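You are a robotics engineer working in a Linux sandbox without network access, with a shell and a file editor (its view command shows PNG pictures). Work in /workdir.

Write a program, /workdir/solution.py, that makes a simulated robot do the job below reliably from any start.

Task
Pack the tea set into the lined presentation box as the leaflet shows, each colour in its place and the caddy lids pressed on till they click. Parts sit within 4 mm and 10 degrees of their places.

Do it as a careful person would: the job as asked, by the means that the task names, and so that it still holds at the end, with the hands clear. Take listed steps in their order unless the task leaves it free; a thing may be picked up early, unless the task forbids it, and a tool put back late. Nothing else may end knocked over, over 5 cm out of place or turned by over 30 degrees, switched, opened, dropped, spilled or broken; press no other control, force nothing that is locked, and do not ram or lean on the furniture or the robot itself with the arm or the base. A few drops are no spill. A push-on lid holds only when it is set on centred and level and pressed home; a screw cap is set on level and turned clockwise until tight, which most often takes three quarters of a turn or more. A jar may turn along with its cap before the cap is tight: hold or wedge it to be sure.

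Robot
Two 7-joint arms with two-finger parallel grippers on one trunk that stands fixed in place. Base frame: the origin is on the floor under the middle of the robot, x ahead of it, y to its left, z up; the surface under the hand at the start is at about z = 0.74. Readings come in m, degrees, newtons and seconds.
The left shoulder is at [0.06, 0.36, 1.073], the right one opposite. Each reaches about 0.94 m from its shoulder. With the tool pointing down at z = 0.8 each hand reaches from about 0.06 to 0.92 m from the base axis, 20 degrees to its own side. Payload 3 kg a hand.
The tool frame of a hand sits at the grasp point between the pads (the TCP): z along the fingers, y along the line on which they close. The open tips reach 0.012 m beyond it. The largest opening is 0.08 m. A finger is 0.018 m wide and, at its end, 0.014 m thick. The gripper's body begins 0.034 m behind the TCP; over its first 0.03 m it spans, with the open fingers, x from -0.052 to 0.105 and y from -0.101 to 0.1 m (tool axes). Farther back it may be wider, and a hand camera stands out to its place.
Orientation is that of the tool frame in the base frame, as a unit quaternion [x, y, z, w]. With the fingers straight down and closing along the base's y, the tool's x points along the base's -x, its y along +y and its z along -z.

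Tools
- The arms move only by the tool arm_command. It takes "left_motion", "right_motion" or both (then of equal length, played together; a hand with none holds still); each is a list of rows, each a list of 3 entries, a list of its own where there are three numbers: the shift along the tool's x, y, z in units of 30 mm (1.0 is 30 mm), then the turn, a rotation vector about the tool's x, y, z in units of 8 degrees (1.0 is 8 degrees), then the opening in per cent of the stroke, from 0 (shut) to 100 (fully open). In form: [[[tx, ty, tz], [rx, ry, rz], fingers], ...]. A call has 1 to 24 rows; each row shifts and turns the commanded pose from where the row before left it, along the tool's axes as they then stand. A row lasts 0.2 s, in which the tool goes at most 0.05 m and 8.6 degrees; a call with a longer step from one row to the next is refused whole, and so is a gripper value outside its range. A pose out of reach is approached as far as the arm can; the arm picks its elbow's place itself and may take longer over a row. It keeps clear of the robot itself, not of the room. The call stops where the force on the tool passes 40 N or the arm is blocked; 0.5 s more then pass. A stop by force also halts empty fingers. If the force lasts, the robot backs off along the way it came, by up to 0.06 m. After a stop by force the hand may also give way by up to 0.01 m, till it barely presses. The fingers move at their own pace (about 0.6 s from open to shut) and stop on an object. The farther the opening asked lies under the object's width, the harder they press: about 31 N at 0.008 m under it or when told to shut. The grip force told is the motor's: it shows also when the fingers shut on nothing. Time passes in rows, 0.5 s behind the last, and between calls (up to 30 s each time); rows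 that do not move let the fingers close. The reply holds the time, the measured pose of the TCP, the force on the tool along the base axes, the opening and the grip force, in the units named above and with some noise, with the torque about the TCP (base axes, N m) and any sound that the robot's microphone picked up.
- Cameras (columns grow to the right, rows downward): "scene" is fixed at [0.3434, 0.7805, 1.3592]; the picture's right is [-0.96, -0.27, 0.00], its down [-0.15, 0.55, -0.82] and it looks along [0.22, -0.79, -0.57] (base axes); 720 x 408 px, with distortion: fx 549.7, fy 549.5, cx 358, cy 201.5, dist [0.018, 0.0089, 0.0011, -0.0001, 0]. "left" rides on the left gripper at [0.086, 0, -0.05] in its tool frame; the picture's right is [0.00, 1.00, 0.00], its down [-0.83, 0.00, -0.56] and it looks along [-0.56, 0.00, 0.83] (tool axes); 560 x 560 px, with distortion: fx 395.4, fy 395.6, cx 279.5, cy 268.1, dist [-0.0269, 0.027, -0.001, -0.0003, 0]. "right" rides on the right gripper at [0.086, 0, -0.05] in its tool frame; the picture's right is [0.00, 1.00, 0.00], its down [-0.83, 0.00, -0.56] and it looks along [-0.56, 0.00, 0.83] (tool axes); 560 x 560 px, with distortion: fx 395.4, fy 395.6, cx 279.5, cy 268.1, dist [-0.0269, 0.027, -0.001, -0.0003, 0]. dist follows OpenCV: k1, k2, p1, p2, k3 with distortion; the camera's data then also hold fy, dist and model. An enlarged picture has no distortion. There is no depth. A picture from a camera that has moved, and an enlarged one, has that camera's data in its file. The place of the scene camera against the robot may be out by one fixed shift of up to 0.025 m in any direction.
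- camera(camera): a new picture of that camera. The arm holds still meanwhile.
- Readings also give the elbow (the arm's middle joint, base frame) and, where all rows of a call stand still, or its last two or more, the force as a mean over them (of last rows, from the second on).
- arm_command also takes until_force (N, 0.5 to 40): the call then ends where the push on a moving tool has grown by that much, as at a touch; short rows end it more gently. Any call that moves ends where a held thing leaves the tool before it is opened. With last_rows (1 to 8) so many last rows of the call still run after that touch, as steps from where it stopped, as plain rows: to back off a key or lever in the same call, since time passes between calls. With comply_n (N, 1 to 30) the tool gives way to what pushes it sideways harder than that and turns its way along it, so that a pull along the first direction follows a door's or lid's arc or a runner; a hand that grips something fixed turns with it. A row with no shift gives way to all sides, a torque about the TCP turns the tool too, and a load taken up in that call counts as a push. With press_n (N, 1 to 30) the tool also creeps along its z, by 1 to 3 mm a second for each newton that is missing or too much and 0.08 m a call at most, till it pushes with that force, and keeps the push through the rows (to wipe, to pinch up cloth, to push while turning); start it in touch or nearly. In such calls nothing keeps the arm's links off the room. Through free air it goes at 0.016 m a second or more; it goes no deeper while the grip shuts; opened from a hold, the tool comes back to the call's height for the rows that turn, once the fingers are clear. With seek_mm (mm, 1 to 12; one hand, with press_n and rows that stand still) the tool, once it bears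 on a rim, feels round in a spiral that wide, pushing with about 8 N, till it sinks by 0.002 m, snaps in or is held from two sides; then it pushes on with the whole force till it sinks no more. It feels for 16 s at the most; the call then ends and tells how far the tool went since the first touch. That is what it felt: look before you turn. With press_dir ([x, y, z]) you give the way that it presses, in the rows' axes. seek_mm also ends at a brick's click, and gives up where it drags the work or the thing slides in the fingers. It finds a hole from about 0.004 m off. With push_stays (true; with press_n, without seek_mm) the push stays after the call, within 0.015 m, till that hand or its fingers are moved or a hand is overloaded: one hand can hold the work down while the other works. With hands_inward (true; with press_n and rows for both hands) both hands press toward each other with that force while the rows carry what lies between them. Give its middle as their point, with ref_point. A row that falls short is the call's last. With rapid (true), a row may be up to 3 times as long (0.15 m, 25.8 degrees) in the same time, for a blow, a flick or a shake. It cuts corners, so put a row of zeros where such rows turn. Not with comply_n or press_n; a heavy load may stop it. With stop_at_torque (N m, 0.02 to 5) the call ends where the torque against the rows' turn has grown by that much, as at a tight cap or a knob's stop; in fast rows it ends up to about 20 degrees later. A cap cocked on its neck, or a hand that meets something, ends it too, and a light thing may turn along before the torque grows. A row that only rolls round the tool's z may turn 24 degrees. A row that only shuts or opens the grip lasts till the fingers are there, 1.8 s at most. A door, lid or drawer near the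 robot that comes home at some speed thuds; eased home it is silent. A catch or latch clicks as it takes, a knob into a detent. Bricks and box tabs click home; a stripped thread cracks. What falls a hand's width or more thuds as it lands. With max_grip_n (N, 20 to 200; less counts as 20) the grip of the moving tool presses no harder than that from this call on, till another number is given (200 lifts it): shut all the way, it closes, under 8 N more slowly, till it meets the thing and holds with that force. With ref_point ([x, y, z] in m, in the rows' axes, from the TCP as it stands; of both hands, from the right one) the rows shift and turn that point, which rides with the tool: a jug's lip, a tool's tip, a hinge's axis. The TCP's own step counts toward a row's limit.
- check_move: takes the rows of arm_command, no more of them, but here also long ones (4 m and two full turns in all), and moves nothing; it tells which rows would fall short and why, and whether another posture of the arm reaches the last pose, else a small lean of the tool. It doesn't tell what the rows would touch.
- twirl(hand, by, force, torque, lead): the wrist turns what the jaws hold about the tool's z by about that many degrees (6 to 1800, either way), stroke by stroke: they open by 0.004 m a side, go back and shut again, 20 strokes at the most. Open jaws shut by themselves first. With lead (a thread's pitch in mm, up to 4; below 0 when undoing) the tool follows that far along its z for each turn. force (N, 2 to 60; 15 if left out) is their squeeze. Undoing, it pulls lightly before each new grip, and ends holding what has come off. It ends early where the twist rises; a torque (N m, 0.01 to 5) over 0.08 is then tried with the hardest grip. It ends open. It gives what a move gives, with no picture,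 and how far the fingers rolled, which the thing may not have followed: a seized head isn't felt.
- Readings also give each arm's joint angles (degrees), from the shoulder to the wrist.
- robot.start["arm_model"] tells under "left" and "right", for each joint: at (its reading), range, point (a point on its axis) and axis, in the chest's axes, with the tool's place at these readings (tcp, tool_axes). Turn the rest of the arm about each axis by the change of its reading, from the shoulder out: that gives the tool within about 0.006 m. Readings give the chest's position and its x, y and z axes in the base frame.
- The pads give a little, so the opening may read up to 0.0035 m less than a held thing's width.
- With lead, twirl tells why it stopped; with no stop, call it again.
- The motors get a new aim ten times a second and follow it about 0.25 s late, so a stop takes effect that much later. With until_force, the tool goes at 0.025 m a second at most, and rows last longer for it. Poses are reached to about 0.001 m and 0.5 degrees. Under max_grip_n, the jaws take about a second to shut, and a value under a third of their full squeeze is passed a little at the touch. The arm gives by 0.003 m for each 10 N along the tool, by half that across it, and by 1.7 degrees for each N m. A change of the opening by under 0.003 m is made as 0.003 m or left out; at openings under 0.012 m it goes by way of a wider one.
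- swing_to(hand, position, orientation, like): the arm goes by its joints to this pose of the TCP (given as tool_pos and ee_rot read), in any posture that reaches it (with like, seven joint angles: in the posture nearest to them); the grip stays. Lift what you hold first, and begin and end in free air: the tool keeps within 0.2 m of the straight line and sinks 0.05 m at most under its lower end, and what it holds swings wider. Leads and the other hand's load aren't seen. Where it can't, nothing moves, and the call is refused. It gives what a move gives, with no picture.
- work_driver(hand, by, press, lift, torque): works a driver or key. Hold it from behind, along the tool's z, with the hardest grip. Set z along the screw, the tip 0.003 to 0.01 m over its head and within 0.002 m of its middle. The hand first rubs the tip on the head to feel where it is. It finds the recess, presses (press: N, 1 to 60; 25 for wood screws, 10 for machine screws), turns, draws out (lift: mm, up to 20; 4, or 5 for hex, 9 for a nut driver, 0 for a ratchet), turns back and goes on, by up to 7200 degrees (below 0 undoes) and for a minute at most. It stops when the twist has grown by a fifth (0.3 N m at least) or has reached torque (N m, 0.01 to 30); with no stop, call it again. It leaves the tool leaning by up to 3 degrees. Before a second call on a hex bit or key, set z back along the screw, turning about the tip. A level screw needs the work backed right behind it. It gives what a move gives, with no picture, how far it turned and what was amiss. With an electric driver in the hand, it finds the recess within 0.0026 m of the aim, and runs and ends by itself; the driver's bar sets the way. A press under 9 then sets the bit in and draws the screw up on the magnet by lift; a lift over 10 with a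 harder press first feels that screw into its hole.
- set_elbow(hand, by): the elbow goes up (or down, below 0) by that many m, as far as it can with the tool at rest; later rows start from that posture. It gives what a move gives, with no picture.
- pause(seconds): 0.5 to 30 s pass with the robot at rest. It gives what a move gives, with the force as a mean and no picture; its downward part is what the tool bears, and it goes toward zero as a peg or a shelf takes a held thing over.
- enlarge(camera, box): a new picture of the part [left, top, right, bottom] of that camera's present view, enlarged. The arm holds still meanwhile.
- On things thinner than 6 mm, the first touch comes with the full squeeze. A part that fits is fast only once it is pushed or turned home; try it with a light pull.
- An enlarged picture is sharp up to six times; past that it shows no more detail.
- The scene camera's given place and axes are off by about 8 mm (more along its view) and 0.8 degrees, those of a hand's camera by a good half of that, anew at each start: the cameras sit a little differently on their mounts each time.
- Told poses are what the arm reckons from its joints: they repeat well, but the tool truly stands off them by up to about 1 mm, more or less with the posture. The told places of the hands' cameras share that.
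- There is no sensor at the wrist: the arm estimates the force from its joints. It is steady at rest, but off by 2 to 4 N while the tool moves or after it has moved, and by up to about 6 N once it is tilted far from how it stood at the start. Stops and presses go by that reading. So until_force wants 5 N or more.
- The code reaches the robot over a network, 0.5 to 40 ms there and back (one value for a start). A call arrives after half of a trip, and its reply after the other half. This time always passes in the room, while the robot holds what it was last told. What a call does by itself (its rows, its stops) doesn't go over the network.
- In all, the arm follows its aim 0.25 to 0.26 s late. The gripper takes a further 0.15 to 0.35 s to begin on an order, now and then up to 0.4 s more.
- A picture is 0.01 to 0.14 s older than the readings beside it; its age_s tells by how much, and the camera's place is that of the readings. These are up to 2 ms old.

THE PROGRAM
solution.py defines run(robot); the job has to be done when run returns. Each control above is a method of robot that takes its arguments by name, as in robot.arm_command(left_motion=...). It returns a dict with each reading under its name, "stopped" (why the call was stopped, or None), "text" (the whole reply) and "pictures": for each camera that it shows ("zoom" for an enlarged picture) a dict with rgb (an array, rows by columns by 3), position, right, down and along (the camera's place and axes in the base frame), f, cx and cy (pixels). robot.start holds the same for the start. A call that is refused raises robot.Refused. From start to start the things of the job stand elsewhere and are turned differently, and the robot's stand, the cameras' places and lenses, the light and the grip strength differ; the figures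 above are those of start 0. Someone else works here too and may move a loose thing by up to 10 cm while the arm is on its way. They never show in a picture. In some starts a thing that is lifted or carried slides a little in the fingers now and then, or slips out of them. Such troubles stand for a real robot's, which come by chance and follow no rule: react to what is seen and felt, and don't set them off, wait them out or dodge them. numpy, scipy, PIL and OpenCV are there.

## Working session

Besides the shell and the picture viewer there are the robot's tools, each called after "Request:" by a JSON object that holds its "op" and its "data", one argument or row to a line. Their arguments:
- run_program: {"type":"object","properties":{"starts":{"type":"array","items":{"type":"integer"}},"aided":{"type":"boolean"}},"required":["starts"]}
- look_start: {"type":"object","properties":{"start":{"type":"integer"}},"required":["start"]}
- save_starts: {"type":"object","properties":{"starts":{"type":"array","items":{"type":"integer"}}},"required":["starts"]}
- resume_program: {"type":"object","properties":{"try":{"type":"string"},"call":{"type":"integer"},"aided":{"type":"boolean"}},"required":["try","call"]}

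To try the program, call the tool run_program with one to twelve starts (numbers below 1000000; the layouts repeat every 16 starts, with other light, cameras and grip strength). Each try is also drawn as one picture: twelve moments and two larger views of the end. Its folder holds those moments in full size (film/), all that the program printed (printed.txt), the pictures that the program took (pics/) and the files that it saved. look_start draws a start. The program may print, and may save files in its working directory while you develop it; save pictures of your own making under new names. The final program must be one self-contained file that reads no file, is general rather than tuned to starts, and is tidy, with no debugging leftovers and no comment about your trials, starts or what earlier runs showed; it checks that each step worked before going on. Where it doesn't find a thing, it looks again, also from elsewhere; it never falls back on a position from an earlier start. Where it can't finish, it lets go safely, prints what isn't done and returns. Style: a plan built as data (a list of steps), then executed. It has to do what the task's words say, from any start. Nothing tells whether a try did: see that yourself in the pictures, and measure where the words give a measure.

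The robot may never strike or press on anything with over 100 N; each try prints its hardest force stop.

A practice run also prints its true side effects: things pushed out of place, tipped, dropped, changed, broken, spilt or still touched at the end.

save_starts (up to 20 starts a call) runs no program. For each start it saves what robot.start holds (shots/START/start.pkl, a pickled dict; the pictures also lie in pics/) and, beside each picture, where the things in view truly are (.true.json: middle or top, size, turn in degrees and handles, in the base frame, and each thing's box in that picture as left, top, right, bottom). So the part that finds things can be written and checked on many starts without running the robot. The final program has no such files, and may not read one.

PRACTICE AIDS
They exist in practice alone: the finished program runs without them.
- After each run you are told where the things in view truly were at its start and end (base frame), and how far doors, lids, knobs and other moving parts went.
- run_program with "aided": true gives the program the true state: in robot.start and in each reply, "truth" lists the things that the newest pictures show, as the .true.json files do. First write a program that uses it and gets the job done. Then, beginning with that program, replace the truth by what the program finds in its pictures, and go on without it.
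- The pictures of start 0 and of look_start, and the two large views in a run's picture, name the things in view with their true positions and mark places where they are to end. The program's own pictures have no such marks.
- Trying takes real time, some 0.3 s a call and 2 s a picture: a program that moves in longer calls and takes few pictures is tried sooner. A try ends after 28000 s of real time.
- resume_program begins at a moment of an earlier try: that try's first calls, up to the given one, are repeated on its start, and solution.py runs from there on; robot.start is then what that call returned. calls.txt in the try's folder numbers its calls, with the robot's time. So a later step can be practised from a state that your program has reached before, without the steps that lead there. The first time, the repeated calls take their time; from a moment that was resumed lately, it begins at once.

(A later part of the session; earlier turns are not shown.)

```bash
cd /workdir; cat src/10_shapes* src/15_set*
```

```text
# ---------------------------------------------------------------------------
# Shapes: outline(eye) gives the edges that a camera sees, plan those that are searched for from above,
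# and skin the points that the hand has to keep off. A shape's origin is the middle of its foot.
# ---------------------------------------------------------------------------

def ring(radius, height, count, centre=(0, 0)):
    """Points and tangents round a level circle."""
    angle = np.arange(count) * 2 * np.pi / count
    cos, sin = np.cos(angle), np.sin(angle)
    return np.c_[centre[0] + radius * cos, centre[1] + radius * sin, np.full(count, height)], np.c_[-sin, cos, 0 * cos]


def loop(points):
    """Points and tangents round a closed curve."""
    return points, unit(np.roll(points, -1, 0) - np.roll(points, 1, 0))


def line(start, end, spacing):
    """Points and tangents along a straight edge, short of its ends."""
    start, end = np.array(start, float), np.array(end, float)
    count = max(3, round(np.linalg.norm(end - start) / spacing))
    return start + np.outer((np.arange(count) + 1) / (count + 1), end - start), np.tile(unit(end - start), (count, 1))


def oblong(x, y, length, width, height, spacing):
    ends = [(x + i * length / 2, y + j * width / 2, height) for i, j in ((-1, -1), (1, -1), (1, 1), (-1, 1))]
    return joined(line(ends[k - 1], ends[k], spacing) for k in range(4))


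def joined(curves):
    return tuple(np.vstack(column) for column in zip(*curves))


def sifted(curve, keep):
    return curve[0][keep], curve[1][keep]


def resampled(path, spacing):
    """A polyline's own points, and more between them so that no gap is wider than the spacing."""
    pieces = [np.linspace(a, b, int(np.linalg.norm(b - a) / spacing) + 1, endpoint=False)
              for a, b in zip(path, path[1:])]
    return np.vstack(pieces + [path[-1]])


def block_skin(low, high, spacing=4 * MM):
    """Points on the top and sides of a block."""
    axes = [np.linspace(a, b, int((b - a) / spacing) + 2) for a, b in zip(low, high)]
    grid = np.stack(np.meshgrid(*axes), -1).reshape(-1, 3)
    return grid[(grid[:, :2] == low[:2]).any(1) | (grid == high).any(1)]


class Round:
    """A turned part, in mm: its outer profile as (radius, height), and as `mouth` a height and the radii that show
    there from above. It may have sharp circles (radius, height[, x]), rounded brims of which only the near side
    shows, tubes that stand out from it (x, height, radius), and a beak that juts out from its top along x."""

    def __init__(self, profile, mouth, circles=(), brims=(), tubes=(), beak=0.0):
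        self.profile = resampled(np.array(profile) * MM, 3 * MM)
        self.height, self.beak = self.profile[:, 1].max(), beak * MM
        self.rings = np.vstack([self.flared(ring(r, z, 72)[0]) for r, z in np.array(profile) * MM])
        self.circles = [ring(r * MM, z * MM, int(14 + 1.4 * r), (sum(x) * MM, 0)) for r, z, *x in circles]
        self.openings = np.array([circle for circle in circles if len(circle) == 2]).reshape(-1, 2) * MM
        self.brims = [loop(self.flared(ring(r * MM, z * MM, 60)[0])) for r, z in brims]
        self.tubes = [np.insert(resampled(np.array(tube) * MM, 2.5 * MM), 1, 0, axis=1) for tube in tubes]
        self.plan = joined(ring(r * MM, mouth[0] * MM, 60) for r in mouth[1:])
        widest = np.maximum.accumulate(self.profile[::-1, 0])[::-1]
        skin = [self.flared(ring(r, z, int(r / (0.6 * MM)) + 1)[0]) for r, z in zip(widest, self.profile[:, 1])]
        skin += [tube[:, :3] + tube[:, 3:] * way for tube in self.tubes for way in np.vstack([np.eye(3), -np.eye(3)])]
        self.skin = np.vstack(skin + [ring(0.4 * widest[-1], self.height, 6)[0]])
        self.span = np.hypot(self.skin[:, 0], self.skin[:, 1]).max()

    def flared(self, points):
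        bulge = np.exp(-(np.arctan2(points[:, 1], points[:, 0]) / 0.23) ** 2) * (points[:, 2] > self.height - 3 * MM)
        return points + self.beak * bulge[:, None] * unit(points * [1, 1, 0])

    def inside(self, points):
        """How far points lie within the outer profile."""
        radius = np.interp(points[..., 2], *self.profile.T[::-1], left=0, right=0)
        return radius - np.hypot(points[..., 0], points[..., 1])

    def outline(self, eye):
        curves = [self.silhouette(eye)] + [self.tube_sides(tube, eye) for tube in self.tubes]
        if eye[2] > self.height:
            curves += [sifted(circle, self.shows_through(circle[0], eye)) for circle in self.circles]
            curves += [sifted(brim, dot(unit(brim[0] * [1, 1, 0]), unit(eye - brim[0])) > 0.05) for brim in self.brims]
        curve = joined(curves)
        for tube in self.tubes:
            rays, balls = unit(eye - curve[0])[:, None], tube[:, :3] - curve[0][:, None]
            covers = (np.linalg.norm(np.cross(balls, rays), axis=2) < 0.85 * tube[:, 3]) & (dot(balls, rays) > 3 * MM)
            curve = sifted(curve, ~covers.any(1))
        return curve

    def shows_through(self, points, eye):
        """Whether each point is seen through all the openings above it."""
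        share = (self.openings[:, 1] - points[:, 2:]) / (eye[2] - points[:, 2:])
        passing = np.linalg.norm(points[:, None, :2] + share[..., None] * (eye - points)[:, None, :2], axis=2)
        return ((passing < self.openings[:, 0] - 0.5 * MM) | (share < 1e-6)).all(1)

    def silhouette(self, eye):
        ahead = unit(self.height / 2 * UP - eye)
        right = unit(np.cross(ahead, [0.1, 0.9, 0.4]))
        rays = self.rings - eye
        flat = rays @ np.c_[right, np.cross(ahead, right)] / (rays @ ahead)[:, None]
        hull = cv2.convexHull(flat.astype(np.float32), returnPoints=False)[:, 0]
        hull = np.r_[hull, hull[0]]
        arc = np.r_[0, np.linalg.norm(np.diff(flat[hull], axis=0), axis=1).cumsum()]
        marks = (np.arange(72) + 0.5) * arc[-1] / 72
        after = np.searchsorted(arc, marks)
        start, end = self.rings[hull[after - 1]], self.rings[hull[after]]
        points = start + (end - start) * ((marks - arc[after - 1]) / (arc[after] - arc[after - 1]))[:, None]
        real = (np.abs(self.inside(points)) < 0.25 * MM) | (np.linalg.norm(end - start, axis=1) < 4 * MM)
        return sifted((points, unit(end - start)), real)

    def tube_sides(self, tube, eye):
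        along = unit(np.gradient(tube[:, :3], axis=0))
        side = tube[:, 3:] * unit(np.cross(along, eye - tube[:, :3]))
        points, along = np.vstack([tube[:, :3] + side, tube[:, :3] - side]), np.vstack([along, along])
        sight = points[:, None] + unit(eye - points)[:, None] * np.arange(0, 80, 4)[:, None] * MM
        return sifted((points, along), (self.inside(sight) < 0).all(1))


class Angular:
    """A block (length, width, height) with rounded edges. It may have a channel (length, width) in its top that is
    open toward x, or a disc of some radius inlaid in each of its faces across x. All in mm."""

    def __init__(self, size, rounding=0.0, channel=(0, 0), disc=0):
        half, self.rounding = np.array(size) * [0.5, 0.5, 1] * MM, rounding * MM
        low, high = half * [-1, -1, 0], half
        self.height, self.span, self.skin = high[2], np.hypot(*high[:2]), block_skin(low, high)
        self.edges, self.inlays = [], []
        core, (length, width) = corners((low, high), -self.rounding), np.array(channel) * MM
        for a, b in itertools.combinations(core, 2):
            if (a != b).sum() == 1 and not (length and (np.minimum(a, b) == core[-1])[::2].all()):
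                faces = np.diag(np.where(a == core[-1], 1.0, -1.0))[a == b]
                self.edges.append((faces, *line(a, b, min(3 * MM, np.linalg.norm(b - a) / 12))))
        if length:
            ends = [(high[0] - x * length, y * width / 2, high[2]) for x, y in ((0, 1), (1, 1), (1, -1), (0, -1))]
            self.inlays += [(UP, *line(a, b, min(3 * MM, np.abs(np.subtract(a, b)).max() / 6)))
                            for a, b in zip(ends, ends[1:])]
        self.plan = joined([oblong(0, 0, *np.array(size) * MM, 3 * MM)] + [inlay[1:] for inlay in self.inlays])
        for side in (-1, 1) if disc else ():
            points = ring(disc * MM, side * high[0], 40)[0][:, ::-1] + high[2] / 2 * UP
            self.inlays.append((np.array([side, 0, 0]), *loop(points)))

    def outline(self, eye):
        curves = [(points, along) for face, points, along in self.inlays if face @ unit(eye - points[0]) > 0.15]
        for faces, points, along in self.edges:
            ray, out = unit(eye - points[0]), faces.sum(0)
            if (faces @ ray).max() > 0.03:
                side = unit(np.cross(along[0], ray))
                side = unit(out) if (faces @ ray).min() > 0.03 else side * np.sign(side @ out)
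                curves.append((points + self.rounding * side, along))
        return joined(curves)


class Case:
    """The presentation box. Its x runs along the long side and its y toward the back."""
    LINING, FLOOR = 24 * MM, 10 * MM
    HOLES = [(-131, 64, 23.9), (-28, 64, 30.4), (62, 64, 26.9), (131, 64, 23.9)] + [
        (x, y, 23.1) for y in (-12, -74) for x in (-128, -64, 0)]
    SLOTS = [(x, -8, 8.45, 55.9) for x in (62, 87, 112, 137)] + [(98, -78, 118, 18.9)]

    def __init__(self):
        self.half, self.height, self.span = np.array([168, 111]) * MM, 38 * MM, 202 * MM
        self.plan = joined([ring(r * MM, self.LINING, 36, (x * MM, y * MM)) for x, y, r in self.HOLES]
                           + [oblong(*np.array(slot) * MM, self.LINING, 5 * MM) for slot in self.SLOTS])
        walls = block_skin(np.r_[-self.half, 0], np.r_[self.half, self.height])
        walls = walls[(np.abs(walls[:, :2]) == self.half).any(1)]
        inner = walls[walls[:, 2] > self.LINING] * np.r_[1 - 3 * MM / self.half, 1]
        lining = block_skin(np.r_[-self.half, self.LINING], np.r_[self.half, self.LINING], 6 * MM)
        self.skin = np.vstack([walls, inner, np.unique(lining, axis=0)])
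        self.inlay = joined([self.plan, oblong(0, 0, *(2 * self.half - 6 * MM), self.LINING, 6 * MM)])
        self.brim = oblong(0, 0, *(2 * self.half), 37.6 * MM, 8 * MM)

    def outline(self, eye):
        points = self.inlay[0]
        at_wall = points + (eye - points) * (self.height - self.LINING) / (eye[2] - self.LINING)
        clear = (np.abs(at_wall[:, :2]) < self.half - 4 * MM).all(1)
        beyond = (np.cross(self.brim[1], UP) * unit(eye - self.brim[0])).sum(1) < -0.05
        return joined([sifted(self.inlay, clear), sifted(self.brim, beyond)])


class Board:
    """The leaflet on its stand. Its origin is the middle of its lower edge and it leans back along x."""

    def __init__(self):
        foot, rise = np.array([0, 210, 5]) * MM, 300 * MM * turn_matrix([0, 28, 0])[:, 2]
        ends = [foot * [1, -1, 1], foot, foot + rise, foot * [1, -1, 1] + rise]
        self.height, self.span = ends[2][2], 0.3
        self.edges = joined(line(ends[k - 1], ends[k], 12 * MM) for k in range(4))
        self.plan = line(ends[0], ends[1], 3 * MM)
        face = np.linspace(np.linspace(ends[0], ends[1], 61), np.linspace(ends[3], ends[2], 61), 61).reshape(-1, 3)
        sides = [face[np.abs(face[:, 1]) == 210 * MM] * [1, 1, share] for share in np.linspace(0.03, 0.95, 14)]
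        self.skin = np.vstack([face, *sides])

    def outline(self, eye):
        return self.edges


# ---------------------------------------------------------------------------
# The tea set: what each part looks like, where it may be held, and where it belongs
# ---------------------------------------------------------------------------

# shape:  its geometry;  paint: points that show its colour
# marks:  (points, weights for red, green and blue) that answer most when the part's turn is guessed right
# grasps: the ways to hold it, cheapest first;  turns: the turns at which it looks the same, or None if it is round
Kind = namedtuple("Kind", "shape paint marks grasps turns", defaults=(None, (), (), (0,)))

# tools: tool poses in the part's frame, each with its price;  holds: the part's pose in the tool's frame once gripped
# plays: how much wider than the part the fingers may open;  rough grasps only serve to fetch a part nearer
Grasps = namedtuple("Grasps", "prices tools holds width plays rough")

PITCHES = (0, 7, -7, 14, -14, 21, -21, -27, -33, -38)
WIDEST = 80


def pinches(width, plays, lows, yaws, spots=(0,), rolls=(0,), price=0.0, pitches=PITCHES, short=0, aside=0, skew=0):
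    """Grasps across a width at spots along the part's x, with the pads reaching down to each (height, price).

    The tool may stop short of the spot. It may also stand aside or close at a skew; the pads then push the part home.
    """
    x, yaw, roll = np.array(list(itertools.product(spots, yaws, rolls)), float).T
    plays = np.unique(np.minimum(np.array(plays) + 2 * abs(aside) + abs(skew), WIDEST - width))[::-1]
    price = price + np.abs(x) / 30 + np.abs(roll) / 8 + abs(aside) / 6 + abs(skew) / 10

    def tools(low, pitch, heading, aside):
        rotation = attitude(np.c_[heading, np.full(len(x), pitch), roll])
        height = low + np.abs(rotation[:, 2]) @ [9, -width / 2, 12]
        return frame(rotation, (np.c_[x, 0 * x, height] + level(0, 0, 0, heading)[:, :3, :2] @ [short, aside]) * MM)

    return [Grasps(price + low_price + abs(pitch) / 12, tools(low, pitch, yaw + skew, aside),
                   inverse(tools(low, pitch, yaw, 0)), width * MM, plays * MM, bool(short or any(rolls)))
            for (low, low_price), pitch in itertools.product(lows, pitches)]


def stretches(width, plays, lows, yaws, short=11, asides=(0, 12, -12), skews=(0,), **more):
    """Grasps with the very tips of the fingers and the hand laid far over, for parts at the end of the arm's reach."""
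    return [grasps for aside, skew in itertools.product(asides, skews) for grasps in pinches(
        width, plays, [(low, k) for k, low in enumerate(lows)], yaws, price=3, pitches=(-27, -32, -36, -40, -45),
        short=short, aside=aside, skew=skew, **more)]


def off_axis(angle):
    """The tool's yaws at which the fingers close at least this far from a handle or spout."""
    return ANY_YAW[np.abs(ANY_YAW % 180 - 90) >= angle]


def wall_pinches(radius, height):
    """Grasps of a vessel's wall, with one finger inside it; as they shut, the fingers draw it toward the hand."""
    yaw, side = np.array(list(itertools.product(ANY_YAW, (1, -1)))).T

    def tools(pitch, roll, reach):
        rotation = attitude(np.c_[yaw, np.full(len(yaw), pitch), roll * side])
        inner_pad = rotation[..., 1] * reach * side[:, None] + 7 * rotation[..., 2]
        return frame(rotation, ((height - 4.5) * UP - inner_pad) * MM)

    return [Grasps(np.full(len(yaw), 6 + abs(pitch) / 12 + roll / 8), tools(pitch, roll, opening / 2 + 9),
                   inverse(tools(pitch, 0, radius)), 5 * MM, np.array([opening - 5]) * MM, True)
            for pitch in (0, -14, -21, -24, -27, -33) for roll, opening in ((0, WIDEST), (6, WIDEST), (12, 48))]


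def clear_of(shape, grasps):
    """The grasps, priced by how near the hand comes to the part itself."""
    prices = grasps.prices + crowding(gaps(shape.skin, inverse(grasps.holds), HAND_BOXES, 7 * MM))
    if grasps.rough:
        prices += crowding(gaps(shape.skin, grasps.tools, finger_boxes(grasps.width + grasps.plays[-1]), 4 * MM))
    keep = np.isfinite(prices)
    return grasps._replace(prices=prices[keep], tools=grasps.tools[keep], holds=grasps.holds[keep])


def kind(shape, paint, grasps, marks=(), turns=None, wall=None):
    grasps = [clear_of(shape, option) for option in grasps] + (wall_pinches(wall, shape.height / MM) if wall else [])
    return Kind(shape, np.vstack([curve[0] for curve in paint]) * MM,
                [(np.array(points, float) * MM, np.array(weights, float)) for points, weights in marks],
                sorted((option for option in grasps if len(option.prices)), key=lambda option: option.prices.min()), turns)


ALL_ROUND = np.arange(0, 360, 10)
ANY_YAW = np.arange(0, 360, 4)
VENT_IN_VIEW = np.arange(50, 320, 10)
CELADON = (-1, 0.3, 0.7)

BOX = Kind(Case())
LEAFLET = Kind(Board())
RACK = Kind(Angular((104, 70, 16)))
CUP = kind(Round([(13, 0), (13.3, 2.5), (18.5, 5.5), (21.4, 11), (22.4, 17), (22.8, 23), (23.8, 24.7), (24.2, 25.8),
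                  (23.6, 27.2), (22.3, 27.7)], mouth=(26, 24, 20.2), brims=[(20.2, 26), (24.1, 25.7)]),
           [ring(22, 27.3, 16), ring(18, 20, 16)],
           pinches(48, (18, 10, 5), [(16, 0), (18, 0.4), (20.5, 1.5)], ALL_ROUND)
           + stretches(48, (18, 10), (13,), ANY_YAW), wall=21.5)
CADDY = kind(Round([(22.3, 0), (23, 0.7), (23, 49.6), (22.6, 50)], mouth=(50, 23, 20.3), circles=[(20.3, 50)]),
             [ring(21.6, 50, 24)],
             pinches(46, (18, 10, 5), [(30, 0), (37, 1)], ALL_ROUND) + stretches(46, (18, 10), (29,), ANY_YAW),
             wall=21)
CADDY_LID = kind(Round([(19, 0), (19, 5.9), (23.1, 6), (23.1, 15.6), (22.7, 16.6), (21.7, 17), (0, 17.1)],
                       mouth=(15, 23.1)),
                 [ring(14, 17, 16)],
                 pinches(46.2, (18, 10, 5), [(8.5, 0)], ALL_ROUND) + stretches(46.2, (18, 10), (4,), ANY_YAW, short=9))
LID_PUSHES = pinches(0, (12,), [(17, 0)], ALL_ROUND)
PITCHER = kind(Round([(21, 0), (24.4, 3), (25.7, 8), (26.2, 15), (25.8, 22), (25, 30), (24.3, 38), (24.4, 44),
                      (25.1, 47), (25.1, 47.7)], mouth=(48, 25, 22.1), brims=[(22.1, 47.7), (25.1, 47.4)], beak=3.3),
               [ring(23.5, 48, 24)],
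               pinches(50, (18, 10, 6), [(27.5, 0), (33, 0.5), (39, 1.5)], off_axis(28))
               + stretches(50, (22,), (22,), ANY_YAW, asides=(0, 10, -10)),
               marks=[([(27, y, 47.7) for y in (-1.5, 0, 1.5)], CELADON),
                      ([(23.5, y, 47.7) for y in (-1, 1)], (0, 0, -0.5))], turns=(0,), wall=23)
STRAINER = kind(Round([(12.5, 0), (20, 12.6), (29, 12.7), (29, 20)], mouth=(19, 29, 27, 17.7),
                      circles=[(26.9, 20), (17.9, 14.5), (11.5, 3.3)], brims=[(29, 20)]),
                [ring(21, 14.5, 16), ring(28, 20, 16)],
                pinches(58, (16, 10, 5), [(5, 0), (9, 0.3), (12.5, 1)], ALL_ROUND)
                + stretches(58, (16, 10), (5,), ANY_YAW, asides=(0, 7, -7)))
POT_LID = kind(Round([(13.6, 0), (13.6, 6), (17.3, 6.1), (17.7, 7.2), (16.2, 8.9), (10, 12), (3.2, 13.5), (3, 17),
                      (4.5, 19.5), (5, 21.5), (4.5, 24.5), (2.5, 26.5), (0, 27)], mouth=(7.5, 17.6),
                     circles=[(1.7, 12, 8.7)], brims=[(17.6, 7.5)], tubes=[[(0, 18, 3.5), (0, 22, 5)]]),
               [ring(13, 11, 16)], pinches(10.5, (16, 8), [(15.5, 0), (17.5, 1)], VENT_IN_VIEW)
               + pinches(10.5, (16, 8), [(15.5, 0), (17.5, 1)], np.setdiff1d(ALL_ROUND, VENT_IN_VIEW), price=1.5)
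               + stretches(10.5, (16, 8), (15,), ANY_YAW, short=5),
               marks=[(ring(0.7, 12, 5, (8.7, 0))[0], (0, -0.5, -0.5))], turns=(0,))
HANDLE = [(-27, 39.3, 5.8), (-32, 41.6, 5.4), (-38, 42.3, 5), (-43.4, 39.8, 4.5), (-46.4, 34.4, 4.1), (-46.8, 28.5, 3.8),
          (-45.3, 23.2, 3.9), (-41.9, 19, 4.2), (-37.4, 15.7, 4.4), (-30, 13.5, 4.8)]
SPOUT = [(28.5, 26, 10), (30.3, 38, 7.8), (33.8, 46.5, 4.4)]
TEAPOT = kind(Round([(20, 0), (21, 2.5), (27, 7), (30, 13), (31.5, 19), (31.8, 25), (31, 31), (28.9, 37), (25.7, 42),
                     (21.5, 45.5), (19.3, 47.9), (18.6, 48.7)], mouth=(47, 19.5, 15),
                    circles=[(15.1, 46.7), (18.2, 48.7)], tubes=[HANDLE, SPOUT]),
              [ring(24, 43, 16)],
              pinches(63.2, (16, 10, 5), [(16.5, 0), (19.5, 0.7)], off_axis(28))
              + stretches(63.2, (18,), (14, 20), off_axis(22), asides=(0, 2, -2), rolls=range(-10, 11, 5)),
              marks=[([(x, 0, z) for x, z, _ in HANDLE[2:8]], CELADON)], turns=(0,))
COASTER = kind(Angular((7, 54, 54), rounding=1.8, disc=20), [line((0, -26, 54), (0, 26, 54), 3)],
               pinches(7, (10, 3.6), [(40, 0), (45, 1)], (90, 270))
               + pinches(54, (16, 8), [(38, 0)], (0, 180), price=4), turns=(0, 180))
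SCOOP = kind(Angular((114, 16, 19.5), rounding=0.6, channel=(102, 10.3)),
             [line((-55, y, 19.5), (55, y, 19.5), 5) for y in (-6.5, 6.5)],
             pinches(16, (14, 6), [(11, 0), (14, 1)], (0, 180), range(-48, 49, 16))
             + pinches(16, (22, 12), [(8, 0), (11, 0.3), (14, 1)], (0, 180), range(-51, 52, 17), range(-20, 21, 4), 1.5)
             + stretches(16, (20,), (4, 10.5), (0, 180), 9, (0,), range(-40, 41, 20), spots=range(-36, 37, 12),
                         rolls=range(-12, 13, 6)),
             marks=[([(x, 0, 19.5) for x in (-55, -52, -49, -47)], (1, 0, -0.5))], turns=(0,))
SCOOP_RAKES = pinches(0, (12,), [(15, 0)], (90, 270), range(-28, 43, 7), pitches=(-30, -35, -40, -45))

# Colours as tint() gives them.
GLAZE, BAMBOO = (0.0, -0.31, -0.41), (-0.13, 0.09, 0.19)
PARTS = {
    "pitcher": (PITCHER, GLAZE), "teapot": (TEAPOT, GLAZE), "strainer": (STRAINER, GLAZE), "pot lid": (POT_LID, GLAZE),
    "red caddy": (CADDY, (-0.48, 0.46, 0.07)), "green caddy": (CADDY, (-0.46, -0.35, -0.24)),
    "red lid": (CADDY_LID, (-0.5, 0.69, 0.13)), "green lid": (CADDY_LID, (-0.47, -0.51, -0.32)),
    "white cup": (CUP, (0.21, -0.12, -0.3)), "yellow cup": (CUP, (-0.09, 0.03, 0.36)),
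    "pink cup": (CUP, (0.02, 0.16, -0.17)), "green cup": (CUP, (-0.27, -0.35, -0.23)),
    "blue cup": (CUP, (-0.43, -0.28, -0.71)), "black cup": (CUP, (-0.74, -0.08, -0.29)),
    "scoop": (SCOOP, BAMBOO), **{f"coaster {number}": (COASTER, BAMBOO) for number in (1, 2, 3, 4)},
}

# A part goes onto its base with its foot at seat = (x, y, z in mm, turn). It first can touch the base `entry` mm above
# that, and may be let go `slack` mm above it. Steps of one stage may be taken in any order.
Step = namedtuple("Step", "stage part base seat entry slack click", defaults=(14, 0, False))

PLAN = [
    Step(1, "pitcher", "box", (62, 64, 10, -90)),
    Step(1, "teapot", "box", (-28, 64, 10, 0)),
    Step(2, "strainer", "pitcher", (0, 0, 35, 0), entry=12.7),
    Step(2, "pot lid", "teapot", (0, 0, 40.5, 0), entry=8.5),
    Step(3, "red caddy", "box", (-131, 64, 10, 0)),
    Step(3, "green caddy", "box", (131, 64, 10, 0)),
    Step(4, "red lid", "red caddy", (0, 0, 44, 0), entry=6, click=True),
    Step(4, "green lid", "green caddy", (0, 0, 44, 0), entry=6, click=True),
    Step(5, "green cup", "box", (-128, -74, 10, 0), slack=2),
    Step(5, "white cup", "box", (-128, -12, 10, 0), slack=2),
    Step(5, "yellow cup", "box", (-64, -12, 10, 0), slack=2),
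    Step(5, "blue cup", "box", (-64, -74, 10, 0), slack=2),
    Step(5, "pink cup", "box", (0, -12, 10, 0), slack=2),
    Step(5, "black cup", "box", (0, -74, 10, 0), slack=2),
    Step(6, "scoop", "box", (98, -78, 10, 0), slack=4.5),
    Step(6, "coaster 1", "box", (62, -8, 10, 0)),
    Step(6, "coaster 2", "box", (87, -8, 10, 0)),
    Step(6, "coaster 3", "box", (112, -8, 10, 0)),
    Step(6, "coaster 4", "box", (137, -8, 10, 0)),
]
```

```bash
cd /workdir; cat src/20_vision*
```

```text
# ---------------------------------------------------------------------------
# Pictures
# ---------------------------------------------------------------------------

OPPONENT = np.array([[1 / 3, 1 / 3, 1 / 3], [1, -1, 0], [0.5, 0.5, -1]]).T


class View:
    """One picture of a hand camera, free of distortion, with the hand's state at that time."""

    def __init__(self, picture, eye, tool, width):
        self.eye, self.tool, self.width = eye, tool, width
        self.lens = np.array([[picture["f"], 0, picture["cx"] - 0.5],
                              [0, picture.get("fy", picture["f"]), picture["cy"] - 0.5], [0, 0, 1]])
        self.size = picture["rgb"].shape[1::-1]
        grid = cv2.initUndistortRectifyMap(self.lens, np.array(picture.get("dist", [0.0] * 5), float),
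                                           None, self.lens, self.size, cv2.CV_32FC1)
        smooth = cv2.GaussianBlur(picture["rgb"].astype(np.float32), (0, 0), 0.7)
        self.image = cv2.remap(smooth, *grid, cv2.INTER_CUBIC, borderMode=cv2.BORDER_REPLICATE).clip(0, 255)
        axes = np.array([picture["right"], picture["down"], picture["along"]], float).T
        self.told = frame(Rotation.from_matrix(axes).as_matrix(), picture["position"])
        self.place()

    def place(self):
        """Apply the camera's mounting correction and blank out the fingers."""
        self.pose = self.told @ self.eye.mount
        self.origin = self.pose[:3, 3]
        self.matrix = self.lens @ inverse(self.pose)[:3]
        self.open = np.zeros(self.size[::-1], np.uint8)
        self.open[4:-4, 4:-4] = 1
        for box in finger_boxes(self.width):
            self.blank(apply(self.tool, corners(box, self.eye.slack)))

    def copy(self):
        twin = copy.copy(self)
        twin.open = self.open.copy()
        return twin

    def blank(self, points):
        """Ignore the part of the picture that these points' hull covers."""
        points = points[(points - self.origin) @ self.pose[:3, 2] > 0.01]
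        if len(points):
            cv2.fillConvexPoly(self.open, cv2.convexHull(self.project(points).round().astype(np.int32)), 0)

    def covers(self, pose, span):
        """Whether anything within the span of a pose may be in the picture."""
        depth = (pose[:3, 3] - self.origin) @ self.pose[:3, 2]
        return depth > 0.02 and np.abs(self.project(pose[:3, 3]) / self.size - 0.5).max() < 0.5 + span / depth

    def project(self, points):
        q = points @ self.matrix[:, :3].T + self.matrix[:, 3]
        return q[..., :2] / np.maximum(q[..., 2:], 1e-4)

    def shows(self, pixels):
        u, v = (np.clip(pixels[..., k], 0, self.size[k] - 1).round().astype(int) for k in (0, 1))
        return self.open[v, u] > 0

    def sample(self, pixels):
        grid = pixels.astype(np.float32).reshape(len(pixels), -1, 2)
        values = cv2.remap(self.image, grid, None, cv2.INTER_LINEAR, borderMode=cv2.BORDER_REPLICATE)
        return values.reshape(*pixels.shape[:-1], 3)

    def flatten(self, chart, height):
        """The picture laid onto a level plane, and where on it the picture is of use."""
        plane = np.array([[0, chart.cell, chart.low[0]], [chart.cell, 0, chart.low[1]], [0, 0, height], [0, 0, 1]])
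        warp, size = self.matrix @ plane, chart.shape[::-1]
        flat = cv2.warpPerspective(self.image, warp, size, flags=cv2.INTER_LINEAR | cv2.WARP_INVERSE_MAP)
        seen = cv2.warpPerspective(self.open, warp, size, flags=cv2.INTER_NEAREST | cv2.WARP_INVERSE_MAP)
        rows, columns = np.ogrid[:size[1], :size[0]]
        ahead = warp[2, 0] * columns + warp[2, 1] * rows + warp[2, 2] > 0.03
        return flat, (cv2.erode(seen, np.ones((3, 3))) > 0) & ahead


class Eye:
    """What is known of one hand camera: how it sits on its mount, and how it renders the table."""

    def __init__(self):
        self.mount = np.eye(4)
        self.slack = 8 * MM
        self.wood = None


class Chart:
    """A grid over a part of the table; rows run along x, columns along y."""

    def __init__(self, low, high, cell):
        self.low, self.cell = np.array(low, float), cell
        self.shape = tuple(int(n) + 1 for n in (np.array(high) - self.low) / cell)

    def places(self, rows, columns):
        return self.low + self.cell * np.stack([rows, columns], -1)


class Edges:
    """How strongly a picture changes across a predicted outline, on either side of it."""
    STEP = 0.5

    def __init__(self, view, points, tangents, reach):
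        pixels = view.project(points)
        along = unit(view.project(points + 1e-4 * tangents) - pixels)
        across = along[:, ::-1] * [1, -1]
        keep = view.shows(pixels) & view.shows(pixels + 3 * across) & view.shows(pixels - 3 * across)
        self.view, self.points, self.pixels, self.across = view, points[keep], pixels[keep], across[keep]
        self.middle = int(reach / self.STEP)
        self.offsets = np.arange(-self.middle, self.middle + 1) * self.STEP
        self.strength = np.zeros((0, len(self.offsets)))
        if keep.any():
            steps = np.arange(-self.middle - 1, self.middle + 2) * self.STEP
            line = self.pixels[:, None] + steps[:, None] * self.across[:, None]
            colours = sum(view.sample(line + k * along[keep, None]) for k in (-1.2, 0, 1.2)) / 3
            self.strength = np.linalg.norm(colours[:, 2:] - colours[:, :-2], axis=2)
            self.strength /= colours.mean((1, 2))[:, None] + 60

    def slopes(self, twists, pivot):
        """Pixels across the outline for a unit of each twist about the pivot."""
        shifts = twists[:, None, :3] + np.cross(twists[:, None, 3:], self.points - pivot)
        return ((self.view.project(self.points + 1e-5 * shifts) - self.pixels) * self.across).sum(2).T / 1e-5

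    def support(self, offsets, blur):
        """Total evidence of an edge for each column of trial offsets, which may be out by the blur."""
        index = (offsets / self.STEP + self.middle).round().clip(0, 2 * self.middle).astype(int)
        evidence = self.strength / (self.strength + 0.03 + 0.5 * self.strength.max(1, keepdims=True, initial=0))
        return np.take_along_axis(gaussian_filter1d(evidence, blur / self.STEP), index, 1).sum(0)

    def nearest(self, spread):
        """Offset of the likeliest edge at each point, and the trust in it."""
        g = self.strength
        peak = np.zeros_like(g)
        peak[:, 1:-1] = g[:, 1:-1] * (g[:, 1:-1] >= g[:, :-2]) * (g[:, 1:-1] > g[:, 2:])
        best = (peak * np.exp(-0.5 * (self.offsets / spread) ** 2)).argmax(1).clip(1, g.shape[1] - 2)
        rows = np.arange(len(g))
        before, at, after = g[rows, best - 1], g[rows, best], g[rows, best + 1]
        fine = np.clip(0.5 * (before - after) / np.minimum(before - 2 * at + after, -1e-9), -1, 1)
        found = peak[rows, best] ** 2
        return self.offsets[best] + self.STEP * fine, found / (found + 0.022 ** 2)


def outlines(shape, pose, views, reach, floor):
    """The edge evidence round a shape's outline in each view that shows some of it."""
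    found = []
    for view in views:
        if not view.covers(pose, shape.span):
            continue
        points, tangents = shape.outline(apply(inverse(pose), view.origin))
        points, tangents = apply(pose, points), tangents @ pose[:3, :3].T
        above = points[:, 2] > floor
        pixels = reach * view.lens[0, 0] / np.linalg.norm(view.origin - pose[:3, 3])
        edges = Edges(view, points[above], tangents[above], 4 + min(pixels, 60))
        if len(edges.points) >= 8:
            edges.share = len(edges.points) / above.sum()
            found.append(edges)
    return found


Match = namedtuple("Match", "pose score seen")


def fit(shape, pose, views, freedom, pivot=None, floor=0.0):
    """Move a shape till its outline lies on the pictures' edges.

    freedom holds the twists by which the pose may be off, each as large as it is likely to get.
    The match tells which share of the outline found an edge, and how many whole outlines were in view.
    """
    freedom = np.array(freedom, float)
    pivot = pose[:3, 3] if pivot is None else pivot
    reach = np.linalg.norm(freedom[:, :3], axis=1).max() + shape.span * np.linalg.norm(freedom[:, 3:], axis=1).max()
    amounts, span, blur = np.zeros(len(freedom)), 1.0, np.inf
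    while blur > 0.6:
        groups = outlines(shape, twisted(pose, amounts @ freedom, pivot), views, 1.2 * span * reach, floor)
        if not groups:
            return Match(pose, 0.0, 0.0)
        slopes = [edges.slopes(freedom, pivot) for edges in groups]
        effect = span * np.sqrt((np.vstack(slopes) ** 2).mean(0))
        counts = np.ceil(np.clip(effect / 0.6, 1, (3000 ** (1 / len(freedom)) - 1) / 2)).astype(int)
        steps = np.stack(np.meshgrid(*[np.linspace(-span, span, 2 * n + 1) for n in counts])).reshape(len(freedom), -1)
        blur = np.linalg.norm(effect / counts) / 3.5
        support = sum(edges.support(slope @ steps, blur) for edges, slope in zip(groups, slopes))
        trials = amounts[:, None] + steps
        amounts, span = trials[:, (support * (1 - 0.04 * (trials ** 2).sum(0))).argmax()], span / 2
    for spread in (2.0, 1.5, 1.0, None):
        moved = twisted(pose, amounts @ freedom, pivot)
        groups = outlines(shape, moved, views, 0, floor)
        if not groups:
            return Match(pose, 0.0, 0.0)
        offsets, trust = np.hstack([edges.nearest(spread or 1.0) for edges in groups])
        if spread is None:
            return Match(moved, float((trust * np.exp(-(offsets / 1.5) ** 4)).mean()), sum(e.share for e in groups))
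        slope = np.vstack([edges.slopes(freedom, pivot) for edges in groups])
        amounts = amounts + robust_step(slope, offsets, trust, 0.5 * spread, amounts)


def robust_step(slope, offsets, trust, scale, amounts):
    """Least squares that discounts outliers and holds the amounts near zero where the edges say little."""
    step = np.zeros(slope.shape[1])
    for _ in range(5):
        weight = trust / (1 + ((offsets - slope @ step) / scale) ** 2)
        step = np.linalg.solve(slope.T @ (slope * weight[:, None]) + 2 * np.eye(len(step)),
                               slope.T @ (weight * offsets) - 2 * amounts)
    return step


def on_table(shift, turn=0.0):
    """The freedom of a thing that stands on a level surface."""
    twists = [[shift, 0, 0, 0, 0, 0], [0, shift, 0, 0, 0, 0]]
    return twists + [[0, 0, 0, 0, 0, np.radians(turn)]] if turn else twists


def edge_field(views, chart, height):
    """Direction (as a doubled angle) and clearness of the edges on which the views agree at this height."""
    total, weights = np.zeros(chart.shape, np.complex64), np.full(chart.shape, 0.25, np.float32)
    for view in views:
        flat, seen = view.flatten(chart, height)
        flat = np.log(flat + 40)
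        gx, gy = cv2.Sobel(flat, -1, 0, 1, scale=1 / 8), cv2.Sobel(flat, -1, 1, 0, scale=1 / 8)
        xx, yy, xy = (cv2.transform(product, np.ones((1, 3))) for product in (gx * gx, gy * gy, gx * gy))
        total += seen * (xx - yy + 2j * xy) / (xx + yy + 0.05 ** 2)
        weights += seen
    return total / weights


def propose(shape, field, chart, foot, count, yaws):
    """The poses at which the shape's level edges agree best with an edge field."""
    points, tangents = shape.plan
    half = int(np.hypot(points[:, 0], points[:, 1]).max() / chart.cell) + 3
    best, turns = np.full(chart.shape, -1, np.float32), np.zeros(chart.shape)
    parts = np.ascontiguousarray(field.real), np.ascontiguousarray(field.imag)
    for yaw in yaws:
        turn = level(0, 0, 0, yaw)
        rows, columns = (apply(turn, points)[:, :2] / chart.cell).round().astype(int).T + half
        direction = -unit(apply(turn, tangents)[:, :2]).dot([1, 1j]) ** 2
        response = 0
        for part, weights in zip(parts, (direction.real, direction.imag)):
            kernel = np.zeros((2 * half + 1,) * 2, np.float32)
            np.add.at(kernel, (rows, columns), weights / len(weights))
            response = response + cv2.filter2D(part, -1, kernel, borderType=cv2.BORDER_CONSTANT)
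        turns[response > best] = yaw
        best = np.maximum(best, response)
    rows, columns = np.nonzero((best == cv2.dilate(best, np.ones((11, 11)))) & (best > 0.1))
    order = np.argsort(-best[rows, columns])[:count]
    return [level(*chart.places(rows[k], columns[k]), foot, turns[rows[k], columns[k]]) for k in order]


def calibrate(views, box, pose, height_doubt):
    """Find how one camera sits on its mount, and the box's pose, from the box's edges in several views."""
    eye = views[0].eye
    sizes = np.diag([8 * MM] * 3 + [0.02] * 3)
    moves = np.diag([0.02, 0.02, height_doubt, 0, 0, 0.1])[[0, 1, 2, 5]]
    amounts = np.r_[np.r_[eye.mount[:3, 3], Rotation.from_matrix(eye.mount[:3, :3]).as_rotvec()] / np.diag(sizes),
                    np.zeros(4)]
    for spread in (8, 6, 4, 3, 2, 1.5, 1, 1):
        moved, slopes, found = twisted(pose, amounts[6:] @ moves, pose[:3, 3]), [], []
        for edges in outlines(box, moved, views, 3 * spread * MM, 0.0):
            axes = edges.view.pose[:3, :3]
            twists = np.hstack([sizes[:, :3] @ axes.T, sizes[:, 3:] @ axes.T])
            slopes.append(np.hstack([-edges.slopes(twists, edges.view.origin), edges.slopes(moves, moved[:3, 3])]))
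            found.append(edges.nearest(spread))
        if not found:
            return Match(pose, 0.0, 0.0)
        offsets, trust = np.hstack(found)
        amounts += robust_step(np.vstack(slopes), offsets, trust, 0.4 * spread, amounts)
        eye.mount, eye.slack = twisted(np.eye(4), amounts[:6] @ sizes, np.zeros(3)), 1.5 * MM
        for view in views:
            view.place()
    return fit(box, twisted(pose, amounts[6:] @ moves, pose[:3, 3]), views, on_table(MM, 0.3))


def colours(view, points):
    """The colours of those points that the view shows."""
    pixels = view.project(points)
    return view.sample(pixels[:, None])[:, 0][view.shows(pixels)]


def tint(views, points):
    """Median colour at these points against the table's: (brightness, redness, yellowness) as log ratios."""
    seen = np.vstack([(colours(view, points) + 8) / (view.eye.wood + 8) for view in views])
    return np.median(np.log(seen) @ OPPONENT, axis=0) if len(seen) else np.full(3, np.nan)
```

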